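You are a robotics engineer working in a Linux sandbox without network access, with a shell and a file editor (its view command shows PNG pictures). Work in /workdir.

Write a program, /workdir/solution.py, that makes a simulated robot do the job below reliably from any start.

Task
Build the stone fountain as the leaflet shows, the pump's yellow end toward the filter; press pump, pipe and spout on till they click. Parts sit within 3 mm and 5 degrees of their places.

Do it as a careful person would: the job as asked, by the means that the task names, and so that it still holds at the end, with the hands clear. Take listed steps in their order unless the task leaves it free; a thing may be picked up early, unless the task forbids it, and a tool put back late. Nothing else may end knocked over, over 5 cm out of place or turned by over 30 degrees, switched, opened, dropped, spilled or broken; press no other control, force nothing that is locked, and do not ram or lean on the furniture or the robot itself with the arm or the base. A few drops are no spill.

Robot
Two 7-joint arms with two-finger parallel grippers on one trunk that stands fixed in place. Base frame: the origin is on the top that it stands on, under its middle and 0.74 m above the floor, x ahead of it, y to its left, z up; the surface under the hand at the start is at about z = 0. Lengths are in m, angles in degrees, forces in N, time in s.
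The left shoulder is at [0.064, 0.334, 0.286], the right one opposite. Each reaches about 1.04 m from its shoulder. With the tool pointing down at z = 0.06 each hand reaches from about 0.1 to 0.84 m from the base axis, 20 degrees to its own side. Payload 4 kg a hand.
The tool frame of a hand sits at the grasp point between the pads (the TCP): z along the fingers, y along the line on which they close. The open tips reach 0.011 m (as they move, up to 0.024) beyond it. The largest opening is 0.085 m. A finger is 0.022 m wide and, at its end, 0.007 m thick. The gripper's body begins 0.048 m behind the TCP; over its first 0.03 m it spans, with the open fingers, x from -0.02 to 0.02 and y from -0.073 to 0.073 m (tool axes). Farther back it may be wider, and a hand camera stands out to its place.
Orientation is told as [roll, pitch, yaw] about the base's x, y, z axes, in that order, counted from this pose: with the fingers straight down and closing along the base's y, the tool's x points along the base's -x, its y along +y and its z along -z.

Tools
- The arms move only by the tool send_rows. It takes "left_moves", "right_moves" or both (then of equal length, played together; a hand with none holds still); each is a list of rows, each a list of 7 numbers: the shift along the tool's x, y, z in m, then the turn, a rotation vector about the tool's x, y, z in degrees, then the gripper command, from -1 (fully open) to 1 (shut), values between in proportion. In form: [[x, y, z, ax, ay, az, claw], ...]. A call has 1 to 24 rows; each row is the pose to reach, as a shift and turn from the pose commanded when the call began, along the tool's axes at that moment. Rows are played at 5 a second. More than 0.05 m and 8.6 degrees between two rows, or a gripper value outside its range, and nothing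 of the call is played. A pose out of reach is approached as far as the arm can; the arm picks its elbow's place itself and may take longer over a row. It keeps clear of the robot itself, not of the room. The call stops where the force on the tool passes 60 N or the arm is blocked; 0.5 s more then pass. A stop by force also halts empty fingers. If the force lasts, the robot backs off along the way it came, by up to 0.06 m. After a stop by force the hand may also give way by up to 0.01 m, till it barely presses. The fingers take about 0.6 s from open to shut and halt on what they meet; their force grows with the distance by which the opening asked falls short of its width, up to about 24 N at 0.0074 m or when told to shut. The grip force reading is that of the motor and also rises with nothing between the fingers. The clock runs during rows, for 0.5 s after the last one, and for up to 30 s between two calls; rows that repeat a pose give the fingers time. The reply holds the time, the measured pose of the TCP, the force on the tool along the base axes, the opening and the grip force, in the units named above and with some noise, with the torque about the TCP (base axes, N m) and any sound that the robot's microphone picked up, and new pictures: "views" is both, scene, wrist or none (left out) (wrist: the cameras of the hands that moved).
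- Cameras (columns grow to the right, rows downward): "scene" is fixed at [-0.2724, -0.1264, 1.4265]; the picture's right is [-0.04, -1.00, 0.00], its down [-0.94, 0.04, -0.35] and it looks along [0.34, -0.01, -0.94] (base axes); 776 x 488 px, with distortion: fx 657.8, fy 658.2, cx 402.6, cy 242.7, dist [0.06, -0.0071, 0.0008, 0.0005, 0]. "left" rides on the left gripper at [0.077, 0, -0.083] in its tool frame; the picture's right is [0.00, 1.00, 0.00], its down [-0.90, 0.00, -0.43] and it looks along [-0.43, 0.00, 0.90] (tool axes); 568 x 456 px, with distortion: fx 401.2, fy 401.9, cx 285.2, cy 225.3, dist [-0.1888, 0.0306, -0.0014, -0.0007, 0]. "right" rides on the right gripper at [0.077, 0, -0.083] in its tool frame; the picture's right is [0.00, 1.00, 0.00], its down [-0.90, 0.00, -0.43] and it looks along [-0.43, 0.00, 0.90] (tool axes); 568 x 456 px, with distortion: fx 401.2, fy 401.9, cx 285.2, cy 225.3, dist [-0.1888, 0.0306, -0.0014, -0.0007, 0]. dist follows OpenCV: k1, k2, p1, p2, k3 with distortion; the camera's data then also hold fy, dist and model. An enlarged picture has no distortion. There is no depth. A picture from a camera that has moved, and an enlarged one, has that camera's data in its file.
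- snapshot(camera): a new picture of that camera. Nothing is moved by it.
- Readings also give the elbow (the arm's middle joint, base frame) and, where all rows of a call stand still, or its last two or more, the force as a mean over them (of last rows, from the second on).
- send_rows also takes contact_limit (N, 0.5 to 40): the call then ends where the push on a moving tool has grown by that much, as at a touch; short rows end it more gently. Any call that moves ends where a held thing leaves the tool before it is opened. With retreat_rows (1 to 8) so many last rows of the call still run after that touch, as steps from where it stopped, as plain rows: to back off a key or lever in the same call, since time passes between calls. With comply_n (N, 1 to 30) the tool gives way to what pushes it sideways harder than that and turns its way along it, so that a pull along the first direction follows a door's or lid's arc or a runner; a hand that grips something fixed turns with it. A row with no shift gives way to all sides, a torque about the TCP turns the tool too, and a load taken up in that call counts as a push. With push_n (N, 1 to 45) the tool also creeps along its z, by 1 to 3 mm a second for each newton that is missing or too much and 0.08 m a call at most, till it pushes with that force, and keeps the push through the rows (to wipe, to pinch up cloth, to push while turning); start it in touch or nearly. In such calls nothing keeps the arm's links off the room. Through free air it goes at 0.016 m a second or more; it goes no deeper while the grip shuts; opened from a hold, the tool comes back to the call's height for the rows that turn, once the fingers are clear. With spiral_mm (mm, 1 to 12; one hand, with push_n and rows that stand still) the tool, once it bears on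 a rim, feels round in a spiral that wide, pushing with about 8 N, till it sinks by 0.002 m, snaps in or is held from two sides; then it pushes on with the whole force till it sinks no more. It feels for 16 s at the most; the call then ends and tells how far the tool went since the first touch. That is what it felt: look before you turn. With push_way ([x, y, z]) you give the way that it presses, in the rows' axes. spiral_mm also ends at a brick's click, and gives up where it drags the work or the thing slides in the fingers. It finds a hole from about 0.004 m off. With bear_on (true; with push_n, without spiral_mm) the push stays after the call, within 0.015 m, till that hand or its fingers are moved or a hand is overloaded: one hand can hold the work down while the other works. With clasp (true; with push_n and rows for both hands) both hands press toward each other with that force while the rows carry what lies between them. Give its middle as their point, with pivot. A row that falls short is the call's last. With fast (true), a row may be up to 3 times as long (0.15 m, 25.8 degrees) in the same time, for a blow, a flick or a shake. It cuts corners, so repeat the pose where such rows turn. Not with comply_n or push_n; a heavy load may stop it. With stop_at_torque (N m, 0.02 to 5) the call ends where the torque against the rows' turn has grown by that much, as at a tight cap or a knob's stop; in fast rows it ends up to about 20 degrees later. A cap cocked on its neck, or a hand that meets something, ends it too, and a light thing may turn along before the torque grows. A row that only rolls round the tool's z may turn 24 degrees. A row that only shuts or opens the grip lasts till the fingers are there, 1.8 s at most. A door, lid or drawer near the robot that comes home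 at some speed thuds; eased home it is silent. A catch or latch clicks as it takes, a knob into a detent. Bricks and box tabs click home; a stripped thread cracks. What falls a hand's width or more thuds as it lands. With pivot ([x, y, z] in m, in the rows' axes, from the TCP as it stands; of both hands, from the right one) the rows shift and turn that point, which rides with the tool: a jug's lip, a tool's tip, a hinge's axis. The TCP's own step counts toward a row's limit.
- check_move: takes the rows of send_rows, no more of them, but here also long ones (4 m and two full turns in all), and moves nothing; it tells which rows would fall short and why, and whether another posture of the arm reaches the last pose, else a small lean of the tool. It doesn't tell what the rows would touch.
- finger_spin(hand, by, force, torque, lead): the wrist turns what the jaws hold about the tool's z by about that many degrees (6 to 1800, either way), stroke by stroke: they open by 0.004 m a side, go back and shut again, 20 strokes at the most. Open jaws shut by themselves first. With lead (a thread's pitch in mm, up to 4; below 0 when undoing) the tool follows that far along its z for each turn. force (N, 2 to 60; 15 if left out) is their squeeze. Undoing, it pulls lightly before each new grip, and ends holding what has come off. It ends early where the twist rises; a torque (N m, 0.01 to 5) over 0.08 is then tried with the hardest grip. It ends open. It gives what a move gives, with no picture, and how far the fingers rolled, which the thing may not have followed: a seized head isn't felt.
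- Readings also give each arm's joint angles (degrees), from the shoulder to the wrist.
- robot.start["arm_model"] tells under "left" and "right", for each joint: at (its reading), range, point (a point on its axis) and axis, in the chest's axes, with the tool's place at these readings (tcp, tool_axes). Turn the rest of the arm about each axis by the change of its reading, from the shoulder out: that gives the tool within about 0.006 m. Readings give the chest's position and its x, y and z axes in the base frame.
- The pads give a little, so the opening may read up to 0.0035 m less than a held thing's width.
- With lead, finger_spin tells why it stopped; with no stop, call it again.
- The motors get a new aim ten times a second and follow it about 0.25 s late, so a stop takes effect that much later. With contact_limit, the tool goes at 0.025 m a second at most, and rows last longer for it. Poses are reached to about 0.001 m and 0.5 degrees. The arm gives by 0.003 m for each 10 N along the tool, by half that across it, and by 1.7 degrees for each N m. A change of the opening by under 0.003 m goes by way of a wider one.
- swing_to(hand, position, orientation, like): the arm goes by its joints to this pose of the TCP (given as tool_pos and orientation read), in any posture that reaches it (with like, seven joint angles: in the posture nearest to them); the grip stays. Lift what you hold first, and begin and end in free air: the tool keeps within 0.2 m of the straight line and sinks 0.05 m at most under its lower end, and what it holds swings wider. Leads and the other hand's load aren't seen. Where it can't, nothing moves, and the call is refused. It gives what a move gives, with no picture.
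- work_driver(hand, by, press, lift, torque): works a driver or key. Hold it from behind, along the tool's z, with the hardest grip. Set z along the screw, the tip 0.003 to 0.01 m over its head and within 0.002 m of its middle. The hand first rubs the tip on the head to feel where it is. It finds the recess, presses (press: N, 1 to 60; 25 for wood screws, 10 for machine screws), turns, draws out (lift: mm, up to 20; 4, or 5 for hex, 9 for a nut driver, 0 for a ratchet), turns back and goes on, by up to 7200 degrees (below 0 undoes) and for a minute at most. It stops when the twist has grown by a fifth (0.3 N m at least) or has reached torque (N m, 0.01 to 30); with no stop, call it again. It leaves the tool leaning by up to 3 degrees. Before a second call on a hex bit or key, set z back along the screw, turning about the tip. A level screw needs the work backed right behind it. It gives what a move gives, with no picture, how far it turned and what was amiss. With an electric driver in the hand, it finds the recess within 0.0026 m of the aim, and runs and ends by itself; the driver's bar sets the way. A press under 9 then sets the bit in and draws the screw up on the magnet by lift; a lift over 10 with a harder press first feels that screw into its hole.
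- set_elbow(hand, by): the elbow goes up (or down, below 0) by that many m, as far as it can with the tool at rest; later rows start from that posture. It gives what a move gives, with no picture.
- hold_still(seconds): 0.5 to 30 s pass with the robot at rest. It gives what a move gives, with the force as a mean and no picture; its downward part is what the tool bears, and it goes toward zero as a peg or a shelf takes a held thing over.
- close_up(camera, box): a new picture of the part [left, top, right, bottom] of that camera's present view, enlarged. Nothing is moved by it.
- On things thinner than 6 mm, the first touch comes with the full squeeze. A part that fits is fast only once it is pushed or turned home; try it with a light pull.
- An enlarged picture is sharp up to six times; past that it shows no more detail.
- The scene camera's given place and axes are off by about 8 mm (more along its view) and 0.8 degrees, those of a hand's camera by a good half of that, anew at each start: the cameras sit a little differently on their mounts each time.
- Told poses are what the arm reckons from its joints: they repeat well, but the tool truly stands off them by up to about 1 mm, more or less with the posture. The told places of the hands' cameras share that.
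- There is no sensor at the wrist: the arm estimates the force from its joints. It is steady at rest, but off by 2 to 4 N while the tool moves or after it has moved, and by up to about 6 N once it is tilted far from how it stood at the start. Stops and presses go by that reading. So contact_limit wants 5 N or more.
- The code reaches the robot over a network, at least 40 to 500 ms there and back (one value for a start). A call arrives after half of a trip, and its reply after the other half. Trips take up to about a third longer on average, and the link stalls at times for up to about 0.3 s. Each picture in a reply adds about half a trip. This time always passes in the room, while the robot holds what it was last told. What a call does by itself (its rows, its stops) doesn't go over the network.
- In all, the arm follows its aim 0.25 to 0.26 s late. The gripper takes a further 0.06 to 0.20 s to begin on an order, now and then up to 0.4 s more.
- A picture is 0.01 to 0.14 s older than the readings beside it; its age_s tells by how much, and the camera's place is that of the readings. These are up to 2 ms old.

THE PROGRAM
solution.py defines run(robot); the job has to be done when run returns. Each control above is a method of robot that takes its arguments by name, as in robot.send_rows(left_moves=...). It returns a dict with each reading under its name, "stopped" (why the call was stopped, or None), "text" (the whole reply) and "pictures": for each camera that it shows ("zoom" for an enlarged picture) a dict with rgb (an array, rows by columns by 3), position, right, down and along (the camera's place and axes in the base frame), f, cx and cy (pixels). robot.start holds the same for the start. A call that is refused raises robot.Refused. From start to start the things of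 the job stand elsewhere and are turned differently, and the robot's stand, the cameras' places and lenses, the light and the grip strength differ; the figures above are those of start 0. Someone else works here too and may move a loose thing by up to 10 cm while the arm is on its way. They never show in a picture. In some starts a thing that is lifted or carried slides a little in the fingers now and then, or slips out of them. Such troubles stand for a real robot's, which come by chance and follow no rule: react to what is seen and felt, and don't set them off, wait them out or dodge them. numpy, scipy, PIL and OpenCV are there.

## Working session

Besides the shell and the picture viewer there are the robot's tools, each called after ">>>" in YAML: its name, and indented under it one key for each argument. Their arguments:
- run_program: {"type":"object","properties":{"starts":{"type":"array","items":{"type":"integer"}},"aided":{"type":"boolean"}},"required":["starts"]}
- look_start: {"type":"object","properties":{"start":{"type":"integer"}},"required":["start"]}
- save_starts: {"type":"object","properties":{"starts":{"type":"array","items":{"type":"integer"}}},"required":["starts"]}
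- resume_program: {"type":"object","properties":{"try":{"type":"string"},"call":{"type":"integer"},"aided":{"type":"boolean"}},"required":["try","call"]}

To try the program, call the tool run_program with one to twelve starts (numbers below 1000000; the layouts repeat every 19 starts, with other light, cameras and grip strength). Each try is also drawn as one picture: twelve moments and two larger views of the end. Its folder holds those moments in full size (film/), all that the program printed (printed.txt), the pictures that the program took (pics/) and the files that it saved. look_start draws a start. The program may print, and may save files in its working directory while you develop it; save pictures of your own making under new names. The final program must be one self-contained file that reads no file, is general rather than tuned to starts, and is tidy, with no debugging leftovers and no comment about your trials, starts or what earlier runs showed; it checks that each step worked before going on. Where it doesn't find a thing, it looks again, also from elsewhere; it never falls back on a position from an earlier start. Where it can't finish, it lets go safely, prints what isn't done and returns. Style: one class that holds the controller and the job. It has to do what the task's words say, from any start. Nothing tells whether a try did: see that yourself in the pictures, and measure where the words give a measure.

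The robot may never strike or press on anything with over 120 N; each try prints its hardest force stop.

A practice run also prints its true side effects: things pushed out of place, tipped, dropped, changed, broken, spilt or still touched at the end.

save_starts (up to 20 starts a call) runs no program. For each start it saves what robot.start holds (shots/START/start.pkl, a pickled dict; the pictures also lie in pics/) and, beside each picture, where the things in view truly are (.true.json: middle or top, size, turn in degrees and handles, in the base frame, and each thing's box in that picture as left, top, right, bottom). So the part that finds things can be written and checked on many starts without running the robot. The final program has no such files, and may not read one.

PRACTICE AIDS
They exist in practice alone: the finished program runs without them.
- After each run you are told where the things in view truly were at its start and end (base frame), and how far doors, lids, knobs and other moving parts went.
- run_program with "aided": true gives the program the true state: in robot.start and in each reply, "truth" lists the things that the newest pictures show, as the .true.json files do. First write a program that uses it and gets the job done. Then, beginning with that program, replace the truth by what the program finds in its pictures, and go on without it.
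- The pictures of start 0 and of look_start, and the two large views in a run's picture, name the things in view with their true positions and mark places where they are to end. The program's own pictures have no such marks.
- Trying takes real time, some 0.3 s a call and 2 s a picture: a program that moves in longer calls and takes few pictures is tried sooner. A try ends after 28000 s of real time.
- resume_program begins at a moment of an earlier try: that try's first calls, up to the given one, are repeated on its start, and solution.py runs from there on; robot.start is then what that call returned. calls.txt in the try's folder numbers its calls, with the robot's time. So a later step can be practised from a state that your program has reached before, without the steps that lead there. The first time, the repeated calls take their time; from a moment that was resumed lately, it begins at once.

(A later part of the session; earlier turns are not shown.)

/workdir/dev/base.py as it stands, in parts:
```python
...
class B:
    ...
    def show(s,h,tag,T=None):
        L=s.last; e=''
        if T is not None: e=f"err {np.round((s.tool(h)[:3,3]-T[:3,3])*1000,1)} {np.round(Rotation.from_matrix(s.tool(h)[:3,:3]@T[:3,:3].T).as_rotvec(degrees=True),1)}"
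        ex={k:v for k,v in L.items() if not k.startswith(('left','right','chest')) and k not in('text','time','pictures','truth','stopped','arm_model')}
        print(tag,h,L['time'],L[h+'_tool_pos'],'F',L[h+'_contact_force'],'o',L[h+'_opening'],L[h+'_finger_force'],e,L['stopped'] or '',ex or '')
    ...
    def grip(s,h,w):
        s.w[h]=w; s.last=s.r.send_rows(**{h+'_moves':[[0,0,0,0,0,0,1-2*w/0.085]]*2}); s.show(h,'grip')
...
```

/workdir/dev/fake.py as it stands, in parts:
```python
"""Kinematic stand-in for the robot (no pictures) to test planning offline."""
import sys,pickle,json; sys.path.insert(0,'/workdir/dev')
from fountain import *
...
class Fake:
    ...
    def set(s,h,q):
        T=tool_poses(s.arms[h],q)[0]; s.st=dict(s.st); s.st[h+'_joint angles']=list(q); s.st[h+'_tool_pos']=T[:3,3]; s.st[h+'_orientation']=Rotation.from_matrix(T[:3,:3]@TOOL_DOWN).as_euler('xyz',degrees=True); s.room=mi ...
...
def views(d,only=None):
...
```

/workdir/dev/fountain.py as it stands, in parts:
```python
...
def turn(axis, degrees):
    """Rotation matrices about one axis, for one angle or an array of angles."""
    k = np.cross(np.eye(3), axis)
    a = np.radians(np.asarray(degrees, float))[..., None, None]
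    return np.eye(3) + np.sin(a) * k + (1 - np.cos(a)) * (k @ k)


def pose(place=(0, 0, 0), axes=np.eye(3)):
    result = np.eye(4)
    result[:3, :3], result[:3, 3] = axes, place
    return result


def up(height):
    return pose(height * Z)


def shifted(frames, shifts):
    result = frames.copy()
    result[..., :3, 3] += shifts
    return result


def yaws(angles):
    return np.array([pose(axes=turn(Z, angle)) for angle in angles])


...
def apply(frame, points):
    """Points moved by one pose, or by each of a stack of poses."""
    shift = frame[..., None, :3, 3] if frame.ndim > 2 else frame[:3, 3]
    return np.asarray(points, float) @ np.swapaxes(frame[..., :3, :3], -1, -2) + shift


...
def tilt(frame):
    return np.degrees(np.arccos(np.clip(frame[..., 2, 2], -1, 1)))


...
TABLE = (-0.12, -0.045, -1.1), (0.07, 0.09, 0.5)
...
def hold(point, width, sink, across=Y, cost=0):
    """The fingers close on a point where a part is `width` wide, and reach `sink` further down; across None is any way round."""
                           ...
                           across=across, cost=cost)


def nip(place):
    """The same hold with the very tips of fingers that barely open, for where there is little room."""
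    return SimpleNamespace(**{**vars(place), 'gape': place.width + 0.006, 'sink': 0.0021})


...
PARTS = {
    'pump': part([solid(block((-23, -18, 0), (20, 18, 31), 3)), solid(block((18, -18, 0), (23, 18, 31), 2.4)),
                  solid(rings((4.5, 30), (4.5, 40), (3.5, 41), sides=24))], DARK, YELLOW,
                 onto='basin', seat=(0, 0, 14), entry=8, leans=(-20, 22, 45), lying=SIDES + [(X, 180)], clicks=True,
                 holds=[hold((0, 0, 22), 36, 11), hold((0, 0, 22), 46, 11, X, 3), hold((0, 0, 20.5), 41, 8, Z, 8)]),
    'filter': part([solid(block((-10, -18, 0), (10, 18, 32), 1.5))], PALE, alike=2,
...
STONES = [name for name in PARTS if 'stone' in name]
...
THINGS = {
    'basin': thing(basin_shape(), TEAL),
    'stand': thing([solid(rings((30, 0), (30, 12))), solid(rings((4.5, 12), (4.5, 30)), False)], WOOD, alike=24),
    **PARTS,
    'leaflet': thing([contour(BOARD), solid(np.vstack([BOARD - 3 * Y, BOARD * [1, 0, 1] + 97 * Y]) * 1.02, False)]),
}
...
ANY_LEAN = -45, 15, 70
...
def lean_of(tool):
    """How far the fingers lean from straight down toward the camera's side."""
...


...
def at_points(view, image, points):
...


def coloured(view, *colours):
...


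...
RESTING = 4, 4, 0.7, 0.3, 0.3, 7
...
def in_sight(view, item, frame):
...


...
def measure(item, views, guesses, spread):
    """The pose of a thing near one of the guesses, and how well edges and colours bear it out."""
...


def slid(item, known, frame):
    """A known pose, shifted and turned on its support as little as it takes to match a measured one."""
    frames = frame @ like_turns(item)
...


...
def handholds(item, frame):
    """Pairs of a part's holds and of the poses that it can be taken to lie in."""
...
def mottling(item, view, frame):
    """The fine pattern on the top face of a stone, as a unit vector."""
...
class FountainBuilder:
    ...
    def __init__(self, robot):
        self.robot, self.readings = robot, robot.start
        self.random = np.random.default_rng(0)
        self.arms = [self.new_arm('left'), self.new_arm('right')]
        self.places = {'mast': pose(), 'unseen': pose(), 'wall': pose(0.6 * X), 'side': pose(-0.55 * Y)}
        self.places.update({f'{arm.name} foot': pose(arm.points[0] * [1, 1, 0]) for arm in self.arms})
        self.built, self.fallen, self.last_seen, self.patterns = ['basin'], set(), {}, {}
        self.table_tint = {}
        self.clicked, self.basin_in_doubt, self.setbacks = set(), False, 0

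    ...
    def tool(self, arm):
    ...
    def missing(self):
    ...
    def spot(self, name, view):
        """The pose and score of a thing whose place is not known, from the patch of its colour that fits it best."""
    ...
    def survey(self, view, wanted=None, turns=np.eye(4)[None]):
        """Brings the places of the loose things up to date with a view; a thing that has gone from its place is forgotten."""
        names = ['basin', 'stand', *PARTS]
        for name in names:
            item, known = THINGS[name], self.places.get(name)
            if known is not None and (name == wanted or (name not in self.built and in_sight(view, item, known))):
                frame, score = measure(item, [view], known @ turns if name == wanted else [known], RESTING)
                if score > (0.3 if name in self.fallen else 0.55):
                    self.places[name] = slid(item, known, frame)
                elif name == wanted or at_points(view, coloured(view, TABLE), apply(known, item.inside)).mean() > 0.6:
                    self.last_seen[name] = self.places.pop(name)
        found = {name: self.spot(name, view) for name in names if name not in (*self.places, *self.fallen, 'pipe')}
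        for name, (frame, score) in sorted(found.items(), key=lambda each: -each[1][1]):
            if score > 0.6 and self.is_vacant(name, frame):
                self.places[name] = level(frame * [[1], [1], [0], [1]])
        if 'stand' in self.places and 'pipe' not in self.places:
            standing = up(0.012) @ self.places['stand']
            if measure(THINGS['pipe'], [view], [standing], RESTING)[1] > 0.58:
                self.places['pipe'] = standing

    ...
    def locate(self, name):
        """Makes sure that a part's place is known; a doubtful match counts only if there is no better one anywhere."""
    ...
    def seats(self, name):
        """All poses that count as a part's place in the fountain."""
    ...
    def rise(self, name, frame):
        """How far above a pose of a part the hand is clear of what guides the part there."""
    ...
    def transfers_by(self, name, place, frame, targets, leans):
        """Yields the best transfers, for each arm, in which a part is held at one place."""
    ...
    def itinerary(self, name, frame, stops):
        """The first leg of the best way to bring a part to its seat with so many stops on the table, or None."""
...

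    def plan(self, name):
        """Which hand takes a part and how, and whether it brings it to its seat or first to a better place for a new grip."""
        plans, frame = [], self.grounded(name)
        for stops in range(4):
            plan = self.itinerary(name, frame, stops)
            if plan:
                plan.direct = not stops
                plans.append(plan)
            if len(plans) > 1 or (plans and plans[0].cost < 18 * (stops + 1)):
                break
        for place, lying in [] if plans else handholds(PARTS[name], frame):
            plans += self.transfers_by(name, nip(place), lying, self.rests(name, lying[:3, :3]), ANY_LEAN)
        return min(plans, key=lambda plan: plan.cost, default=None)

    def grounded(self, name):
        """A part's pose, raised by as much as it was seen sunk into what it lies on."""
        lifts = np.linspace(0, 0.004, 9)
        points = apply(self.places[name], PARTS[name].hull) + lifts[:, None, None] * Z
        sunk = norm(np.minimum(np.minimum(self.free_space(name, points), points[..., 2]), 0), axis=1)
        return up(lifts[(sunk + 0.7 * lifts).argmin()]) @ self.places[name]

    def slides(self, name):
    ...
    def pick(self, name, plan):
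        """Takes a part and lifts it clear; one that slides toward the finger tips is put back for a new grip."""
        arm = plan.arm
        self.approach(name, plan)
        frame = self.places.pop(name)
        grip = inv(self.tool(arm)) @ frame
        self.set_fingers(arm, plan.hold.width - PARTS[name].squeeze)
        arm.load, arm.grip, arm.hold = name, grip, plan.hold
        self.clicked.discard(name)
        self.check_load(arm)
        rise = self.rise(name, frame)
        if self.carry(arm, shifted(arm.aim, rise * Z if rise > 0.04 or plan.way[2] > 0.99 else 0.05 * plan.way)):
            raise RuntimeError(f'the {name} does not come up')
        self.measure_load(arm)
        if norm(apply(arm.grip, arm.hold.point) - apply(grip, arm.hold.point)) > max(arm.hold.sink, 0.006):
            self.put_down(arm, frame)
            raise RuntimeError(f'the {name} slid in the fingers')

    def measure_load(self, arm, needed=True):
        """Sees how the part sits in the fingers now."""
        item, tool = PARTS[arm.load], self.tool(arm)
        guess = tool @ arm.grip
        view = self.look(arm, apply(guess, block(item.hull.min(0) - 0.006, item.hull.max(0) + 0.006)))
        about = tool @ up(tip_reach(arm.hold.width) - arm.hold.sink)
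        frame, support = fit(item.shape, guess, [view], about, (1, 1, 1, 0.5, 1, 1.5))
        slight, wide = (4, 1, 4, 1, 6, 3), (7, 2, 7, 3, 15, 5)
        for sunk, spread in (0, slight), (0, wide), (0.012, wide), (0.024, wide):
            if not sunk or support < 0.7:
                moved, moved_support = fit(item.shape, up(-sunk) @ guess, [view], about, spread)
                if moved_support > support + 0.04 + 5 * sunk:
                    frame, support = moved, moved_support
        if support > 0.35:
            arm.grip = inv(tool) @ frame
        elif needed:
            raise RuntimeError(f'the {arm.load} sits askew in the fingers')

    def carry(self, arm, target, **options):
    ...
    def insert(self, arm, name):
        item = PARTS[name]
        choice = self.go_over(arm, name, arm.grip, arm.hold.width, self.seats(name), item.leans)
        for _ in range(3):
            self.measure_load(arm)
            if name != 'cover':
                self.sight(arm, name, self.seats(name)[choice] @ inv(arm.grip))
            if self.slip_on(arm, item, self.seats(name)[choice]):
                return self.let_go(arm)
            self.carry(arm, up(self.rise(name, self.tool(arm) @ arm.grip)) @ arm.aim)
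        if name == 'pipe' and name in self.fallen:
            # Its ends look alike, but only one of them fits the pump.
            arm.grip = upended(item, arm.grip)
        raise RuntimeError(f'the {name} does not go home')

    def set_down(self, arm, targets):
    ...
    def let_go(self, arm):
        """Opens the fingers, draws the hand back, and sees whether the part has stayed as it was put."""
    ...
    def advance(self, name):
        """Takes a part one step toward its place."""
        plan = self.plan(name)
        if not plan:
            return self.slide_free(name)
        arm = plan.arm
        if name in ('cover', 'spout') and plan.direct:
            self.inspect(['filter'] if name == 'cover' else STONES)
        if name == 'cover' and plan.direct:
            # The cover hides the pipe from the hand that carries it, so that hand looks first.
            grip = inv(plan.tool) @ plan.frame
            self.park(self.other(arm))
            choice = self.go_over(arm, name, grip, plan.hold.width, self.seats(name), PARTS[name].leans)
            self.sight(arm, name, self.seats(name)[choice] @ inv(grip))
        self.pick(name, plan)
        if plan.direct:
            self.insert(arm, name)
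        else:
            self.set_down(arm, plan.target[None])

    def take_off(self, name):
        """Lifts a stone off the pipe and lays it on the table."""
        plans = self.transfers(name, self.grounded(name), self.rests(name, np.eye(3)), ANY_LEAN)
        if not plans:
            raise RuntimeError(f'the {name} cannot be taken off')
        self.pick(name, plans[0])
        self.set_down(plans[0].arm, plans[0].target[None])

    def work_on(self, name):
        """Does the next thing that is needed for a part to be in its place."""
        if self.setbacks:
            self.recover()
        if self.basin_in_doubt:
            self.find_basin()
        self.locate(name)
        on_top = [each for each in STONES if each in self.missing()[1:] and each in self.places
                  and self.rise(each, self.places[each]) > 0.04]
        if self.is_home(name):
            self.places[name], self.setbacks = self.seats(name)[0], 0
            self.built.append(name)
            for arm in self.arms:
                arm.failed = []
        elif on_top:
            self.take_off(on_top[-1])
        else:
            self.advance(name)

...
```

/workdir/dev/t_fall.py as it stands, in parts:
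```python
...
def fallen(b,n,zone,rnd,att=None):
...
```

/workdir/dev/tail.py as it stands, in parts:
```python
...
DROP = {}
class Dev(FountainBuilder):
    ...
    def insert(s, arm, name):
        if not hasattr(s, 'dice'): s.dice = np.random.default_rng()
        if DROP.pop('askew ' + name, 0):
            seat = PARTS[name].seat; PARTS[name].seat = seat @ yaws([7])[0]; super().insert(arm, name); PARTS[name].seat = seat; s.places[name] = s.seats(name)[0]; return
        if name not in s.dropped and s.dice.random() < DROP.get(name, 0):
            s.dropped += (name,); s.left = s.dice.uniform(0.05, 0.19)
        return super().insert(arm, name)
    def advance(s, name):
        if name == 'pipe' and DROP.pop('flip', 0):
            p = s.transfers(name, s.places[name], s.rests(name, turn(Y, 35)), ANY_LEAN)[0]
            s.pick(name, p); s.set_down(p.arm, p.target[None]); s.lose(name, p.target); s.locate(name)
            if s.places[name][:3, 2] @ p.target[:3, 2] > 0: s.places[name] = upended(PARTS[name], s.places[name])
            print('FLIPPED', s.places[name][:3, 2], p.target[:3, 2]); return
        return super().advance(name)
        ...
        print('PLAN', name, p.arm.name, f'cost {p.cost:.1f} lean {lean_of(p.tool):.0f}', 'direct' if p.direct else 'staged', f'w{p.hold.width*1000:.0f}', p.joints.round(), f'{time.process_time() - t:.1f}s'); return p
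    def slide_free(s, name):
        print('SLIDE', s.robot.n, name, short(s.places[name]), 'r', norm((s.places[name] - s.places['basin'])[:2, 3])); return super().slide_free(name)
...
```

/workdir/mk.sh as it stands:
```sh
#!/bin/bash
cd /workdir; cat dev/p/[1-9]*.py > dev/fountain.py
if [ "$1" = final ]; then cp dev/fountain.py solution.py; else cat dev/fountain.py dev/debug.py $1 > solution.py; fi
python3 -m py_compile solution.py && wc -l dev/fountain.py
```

```bash
cd /workdir
python3 - <<'E'
import sys
sys.path.insert(0,'/workdir'); from sub import sub, cut
sub(2,"hold((0, 0, 22), 46, 11, X, 3)","hold((0, 0, 24), 46, 9, X, 3)")
sub(8,"""        if self.carry(arm, shifted(arm.aim, rise * Z if rise > 0.04 or plan.way[2] > 0.99 else 0.05 * plan.way)):
            raise RuntimeError(f'the {name} does not come up')
""","""        if not self.lift(arm, rise * Z if rise > 0.04 or plan.way[2] > 0.99 else 0.05 * plan.way):
            self.clicked.add(name)
            raise RuntimeError(f'the {name} is held fast')
""")
sub(8,"""    def measure_load(self, arm, needed=True):""",'''    def lift(self, arm, shift):
        """Draws the load up with a light pull, or lets it go if it does not follow; returns whether it came."""
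        if self.carry(arm, shifted(arm.aim, shift), contact_limit=13):
            self.let_go(arm)
        return bool(arm.load)

    def measure_load(self, arm, needed=True):''')
sub(8,"""            self.carry(arm, up(self.rise(name, self.tool(arm) @ arm.grip)) @ arm.aim)
        if name == 'pipe'""","""            self.carry(arm, self.tool(arm))
            if not self.lift(arm, self.rise(name, self.tool(arm) @ arm.grip) * Z):
                raise RuntimeError(f'the {name} has jammed')
        if name == 'pipe'""")
cut(7,"        names = ['basin', 'stand', *PARTS]\n","        for name, (frame, score) in sorted(found","""        names, seen = ['basin', 'stand', *PARTS], []
        for name in names:
            item, known = THINGS[name], self.places.get(name)
            if known is not None and (name == wanted or (name not in self.built and in_sight(view, item, known))):
                frame, score = measure(item, [view], known @ turns if name == wanted else [known], RESTING)
                if score > (0.3 if name in self.fallen else 0.55):
                    self.places[name] = slid(item, known, frame)
                    seen.append(name)
                elif name == wanted or at_points(view, coloured(view, TABLE), apply(known, item.inside)).mean() > 0.6:
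                    self.last_seen[name] = self.places.pop(name)
        # After a setback, things may have been pushed from places that the view does not show.
        sure = [name for name in self.places if name in seen + self.built or not self.setbacks]
        found = {name: self.spot(name, view) for name in names if name not in (*sure, *self.fallen, 'pipe')}
""")
cut(8,"    def plan(self, name):","    def grounded(",'''    def plan(self, name):
        """Which hand takes a part and how, and whether it brings it to its seat or first to a better place for a new grip."""
        plans, frame = [], self.grounded(name)
        for stops in range(4):
            plan = self.itinerary(name, frame, stops)
            if plan:
                plan.direct = not stops
                plans.append(plan)
            if len(plans) > 1 or (plans and plans[0].cost < 18 * (stops + 1)):
                break
        return min(plans, key=lambda plan: plan.cost, default=None)

    def removal(self, name):
        """The best way to bring a part, as it lies, to a free spot of the table, if need be with the finger tips; or None."""
        plans = []
        for place, lying in handholds(PARTS[name], self.grounded(name)):
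            rests = self.rests(name, lying[:3, :3])
            plans += [leg for each in (place, nip(place)) for leg in self.transfers_by(name, each, lying, rests, ANY_LEAN)]
        return min(plans, key=lambda plan: plan.cost, default=None)

''')
sub(2,"'gape': place.width + 0.006, 'sink': 0.0021})","'gape': place.width + 0.006, 'sink': 0.0021, 'cost': place.cost + 10})")
sub(8,"""        if not plan:
            return self.slide_free(name)
""","""        if not plan:
            return self.lay_aside(name)
""")
cut(8,"    def take_off(self, name):","    def work_on(",'''    def is_in_basin(self, name):
        return name in self.places and norm((apply(self.places[name], PARTS[name].middle) - self.places['basin'][:3, 3])[:2]) < 0.1

    def lay_aside(self, name):
        """Puts a part on a free spot of the table, or else makes room for a grip: by sliding it, or by taking a stone off."""
        plan = self.removal(name)
        if plan:
            self.pick(name, plan)
            self.slides_made = 0
            self.set_down(plan.arm, plan.target[None])
        elif self.slides_made >= 2 and self.is_in_basin(name) and self.built[-1] in STONES:
            self.lay_aside(self.built.pop())
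        else:
            self.slides_made += 1
            self.slide_free(name)

''')
sub(8,"""        self.locate(name)
        on_top = [each for each in STONES if each in self.missing()[1:] and each in self.places
                  and self.rise(each, self.places[each]) > 0.04]
""","""        for each in self.missing() if self.setbacks > 3 else [name]:
            self.locate(each)
        in_the_way = [each for each in self.missing()[1:] if self.is_in_basin(each)]
""")
sub(8,"""        elif on_top:
            self.take_off(on_top[-1])
""","""        elif in_the_way:
            self.lay_aside(max(in_the_way, key=lambda each: apply(self.places[each], PARTS[each].middle)[2]))
""")
sub(6,"self.clicked, self.basin_in_doubt, self.setbacks = set(), False, 0","self.clicked, self.basin_in_doubt, self.setbacks, self.slides_made = set(), False, 0, 0")
s=open('/workdir/dev/tail.py').read()
s=s.replace("    def slide_free(s, name):","""    def removal(s, name):
        p = super().removal(name); print('SLIDE/REMOVAL', name, p and f'{p.arm.name} cost {p.cost:.1f} lean {lean_of(p.tool):.0f} sink {p.hold.sink}'); return p
    def slide_free(s, name):""")
s=s.replace("PARTS[name].seat = seat @ yaws([7])[0]; super().insert(arm, name); PARTS[name].seat = seat; s.places[name] = s.seats(name)[0]; return","PARTS[name].seat = seat @ yaws([7])[0]\n            try: super().insert(arm, name)\n            finally: PARTS[name].seat = seat\n            s.places[name] = s.seats(name)[0]; return")
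s=s.replace("    def advance(s, name):\n","""    def advance(s, name):
        if DROP.pop('over ' + name, 0): s.places[name] = s.places[name] @ pose(2 * PARTS[name].middle * Z, turn(X, 180)); s.fallen.add(name); s.patterns.pop(name, None)
""")
open('/workdir/dev/tail.py','w').write(s)
E
./mk.sh dev/tail.py; cat > dev/t_pat.py <<'E'
import sys,glob,re; sys.path.insert(0,'/workdir/dev')
from fake import *
for d in sys.argv[1:]:
    L=open(d+'/log.txt').read().split('\n'); first={}
    for l in L:
        if (m:=re.match(r'SURVEY (\d+) .*\] (\w+ stone) \[\S+ +\S+ *\] err',l)): first.setdefault(m[2],int(m[1]))
        if (m:=re.match(r'EXAMINE (\d+) (\w+ stone) \[.*?\] (\S+) err.*tilt (\S+)/(\d+)',l)) and float(m[3])>.6 and m[2] in first and not 'seen' in first.get((m[2],m[5]),''):
            n,name=int(m[1]),m[2]; item=PARTS[name]; V,F=views(d,[first[name],n-4,n-2,n])
            if '43' in d or '24' in d: first[(m[2],m[5])]='seen'
            v0=V.pop(first[name]); P=max([f[5] for f in F if f[2]==[v0.n] and f[0]==name],key=lambda r:r[1])[0]; pat=mottling(item,v0,P)
            fs=[f[5] for f in F if n in f[2] and f[0]==name][6:10]
            print(d[5:],n,name,'true tilt',m[5],'chosen',m[4],[(int(tilt(f)),round(float(s),2),np.array([pat@mottling(item,v,f) for v in V.values()]) if tilt(f)<75 else '') for f,s in fs])
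E
python3 dev/t_pat.py runs/036_* runs/029_* runs/034_start38 | sed 's/array//g'
```

```text
1759 dev/fountain.py
036_start40 293 red stone true tilt 180 chosen 179.9 [(166, 0.86, ''), (168, 0.71, ''), (2, 0.79, ([0.15, 0.17, 0.14])), (4, 0.69, ([-0.04, -0.04, -0.01]))]
036_start40 344 red stone true tilt 0 chosen 0.1 [(168, 0.86, ''), (171, 0.7, ''), (3, 0.83, ([0.8 , 0.81, 0.88])), (5, 0.68, ([-0.11, -0.1 , -0.1 ]))]
036_start40 401 green stone true tilt 0 chosen 179.9 [(163, 0.82, ''), (158, 0.55, ''), (12, 0.53, ([0.11, 0.13, 0.12])), (10, 0.73, ([0.39, 0.34, 0.31]))]
036_start40 419 green stone true tilt 0 chosen 0.1 [(8, 0.87, ([0.38, 0.56, 0.45])), (5, 0.59, ([0.16, 0.1 , 0.1 ])), (174, 0.62, ''), (171, 0.86, '')]
036_start40 601 white stone true tilt 180 chosen 179.9 [(166, 0.89, ''), (164, 0.65, ''), (12, 0.63, ([-0.21, -0.19, -0.22])), (4, 0.62, ([0.19, 0.18, 0.18]))]
036_start40 657 white stone true tilt 0 chosen 179.8 [(2, 0.83, ([0.44, 0.42, 0.44])), (4, 0.61, ([0.18, 0.21, 0.19])), (171, 0.75, ''), (177, 0.68, '')]
036_start40 688 white stone true tilt 180 chosen 179.9 [(174, 0.91, ''), (174, 0.67, ''), (2, 0.74, ([0.04, 0.01, 0.01])), (4, 0.69, ([-0.04, -0.04, -0.06]))]
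036_start40 736 white stone true tilt 0 chosen 0.1 [(2, 0.81, ([0.43, 0.42, 0.46])), (6, 0.63, ([0.27, 0.23, 0.27])), (171, 0.73, ''), (171, 0.68, '')]
036_start41 363 black stone true tilt 0 chosen 0.4 [(174, 0.72, ''), (175, 0.66, ''), (3, 0.83, ([0.72, 0.71, 0.71])), (3, 0.68, ([-0.14, -0.12, -0.18]))]
036_start43 225 red stone true tilt 0 chosen 0.5 [(1, 0.9, ([0.81, 0.84, 0.8 ])), (3, 0.7, ([-0.04, -0.08, -0.01])), (179, 0.86, ''), (179, 0.72, '')]
029_start19 271 black stone true tilt 0 chosen 3.5 [(3, 0.83, ([0.52, 0.5 , 0.54])), (3, 0.65, ([ 0.09, -0.01,  0.02])), (177, 0.73, ''), (179, 0.65, '')]
029_start19 350 red stone true tilt 9 chosen 9.1 [(174, 0.86, ''), (174, 0.74, ''), (9, 0.89, ([0.71, 0.63, 0.67])), (14, 0.73, ([-0.14, -0.16, -0.14]))]
029_start19 370 red stone true tilt 18 chosen 18.0 [(17, 0.87, ([0.8 , 0.  , 0.74])), (23, 0.68, ([-0.14,  0.  , -0.13])), (159, 0.87, ''), (160, 0.69, '')]
029_start19 386 red stone true tilt 17 chosen 17.1 [(17, 0.87, ([0.78, 0.  , 0.75])), (20, 0.65, ([-0.1 ,  0.  , -0.13])), (164, 0.86, ''), (166, 0.66, '')]
029_start19 406 red stone true tilt 16 chosen 14.7 [(14, 0.86, ([0.76, 0.71, 0.7 ])), (17, 0.68, ([-0.14, -0.12, -0.13])), (165, 0.85, ''), (164, 0.67, '')]
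029_start19 478 green stone true tilt 58 chosen 60.7 [(119, 0.84, ''), (119, 0.65, ''), (60, 0.64, ([ 0.02, -0.06, -0.05])), (60, 0.8, ([0.62, 0.7 , 0.63]))]
029_start19 535 white stone true tilt 0 chosen 1.8 [(1, 0.88, ([0.74, 0.11, 0.77])), (5, 0.62, ([-0.32,  0.18, -0.29])), (177, 0.75, ''), (169, 0.7, '')]
029_start19 559 white stone true tilt 0 chosen 1.7 [(1, 0.87, ([0.76, 0.53, 0.74])), (6, 0.67, ([-0.34, -0.13, -0.31])), (168, 0.72, ''), (177, 0.68, '')]
029_start20 734 black stone true tilt 0 chosen 2.6 [(2, 0.84, ([0.79, 0.75, 0.74])), (3, 0.68, ([-0.16, -0.17, -0.16])), (178, 0.74, ''), (171, 0.69, '')]
029_start24 522 black stone true tilt 0 chosen 0.9 [(0, 0.78, ([0.74, 0.72, 0.68])), (10, 0.7, ([-0.08, -0.09, -0.06])), (177, 0.69, ''), (176, 0.67, '')]
029_start24 595 red stone true tilt 0 chosen 0.6 [(178, 0.8, ''), (171, 0.71, ''), (0, 0.83, ([0.69, 0.72, 0.76])), (6, 0.73, ([ 0.  , -0.09, -0.1 ]))]
034_start38 867 green stone true tilt 0 chosen 0.3 [(5, 0.85, ([0.9 , 0.79, 0.79])), (8, 0.58, ([-0.16, -0.18, -0.14])), (169, 0.55, ''), (170, 0.86, '')]
034_start38 888 green stone true tilt 0 chosen 0.3 [(2, 0.89, ([0.9 , 0.91, 0.92])), (5, 0.64, ([-0.1 , -0.12, -0.08])), (177, 0.66, ''), (177, 0.88, '')]
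```

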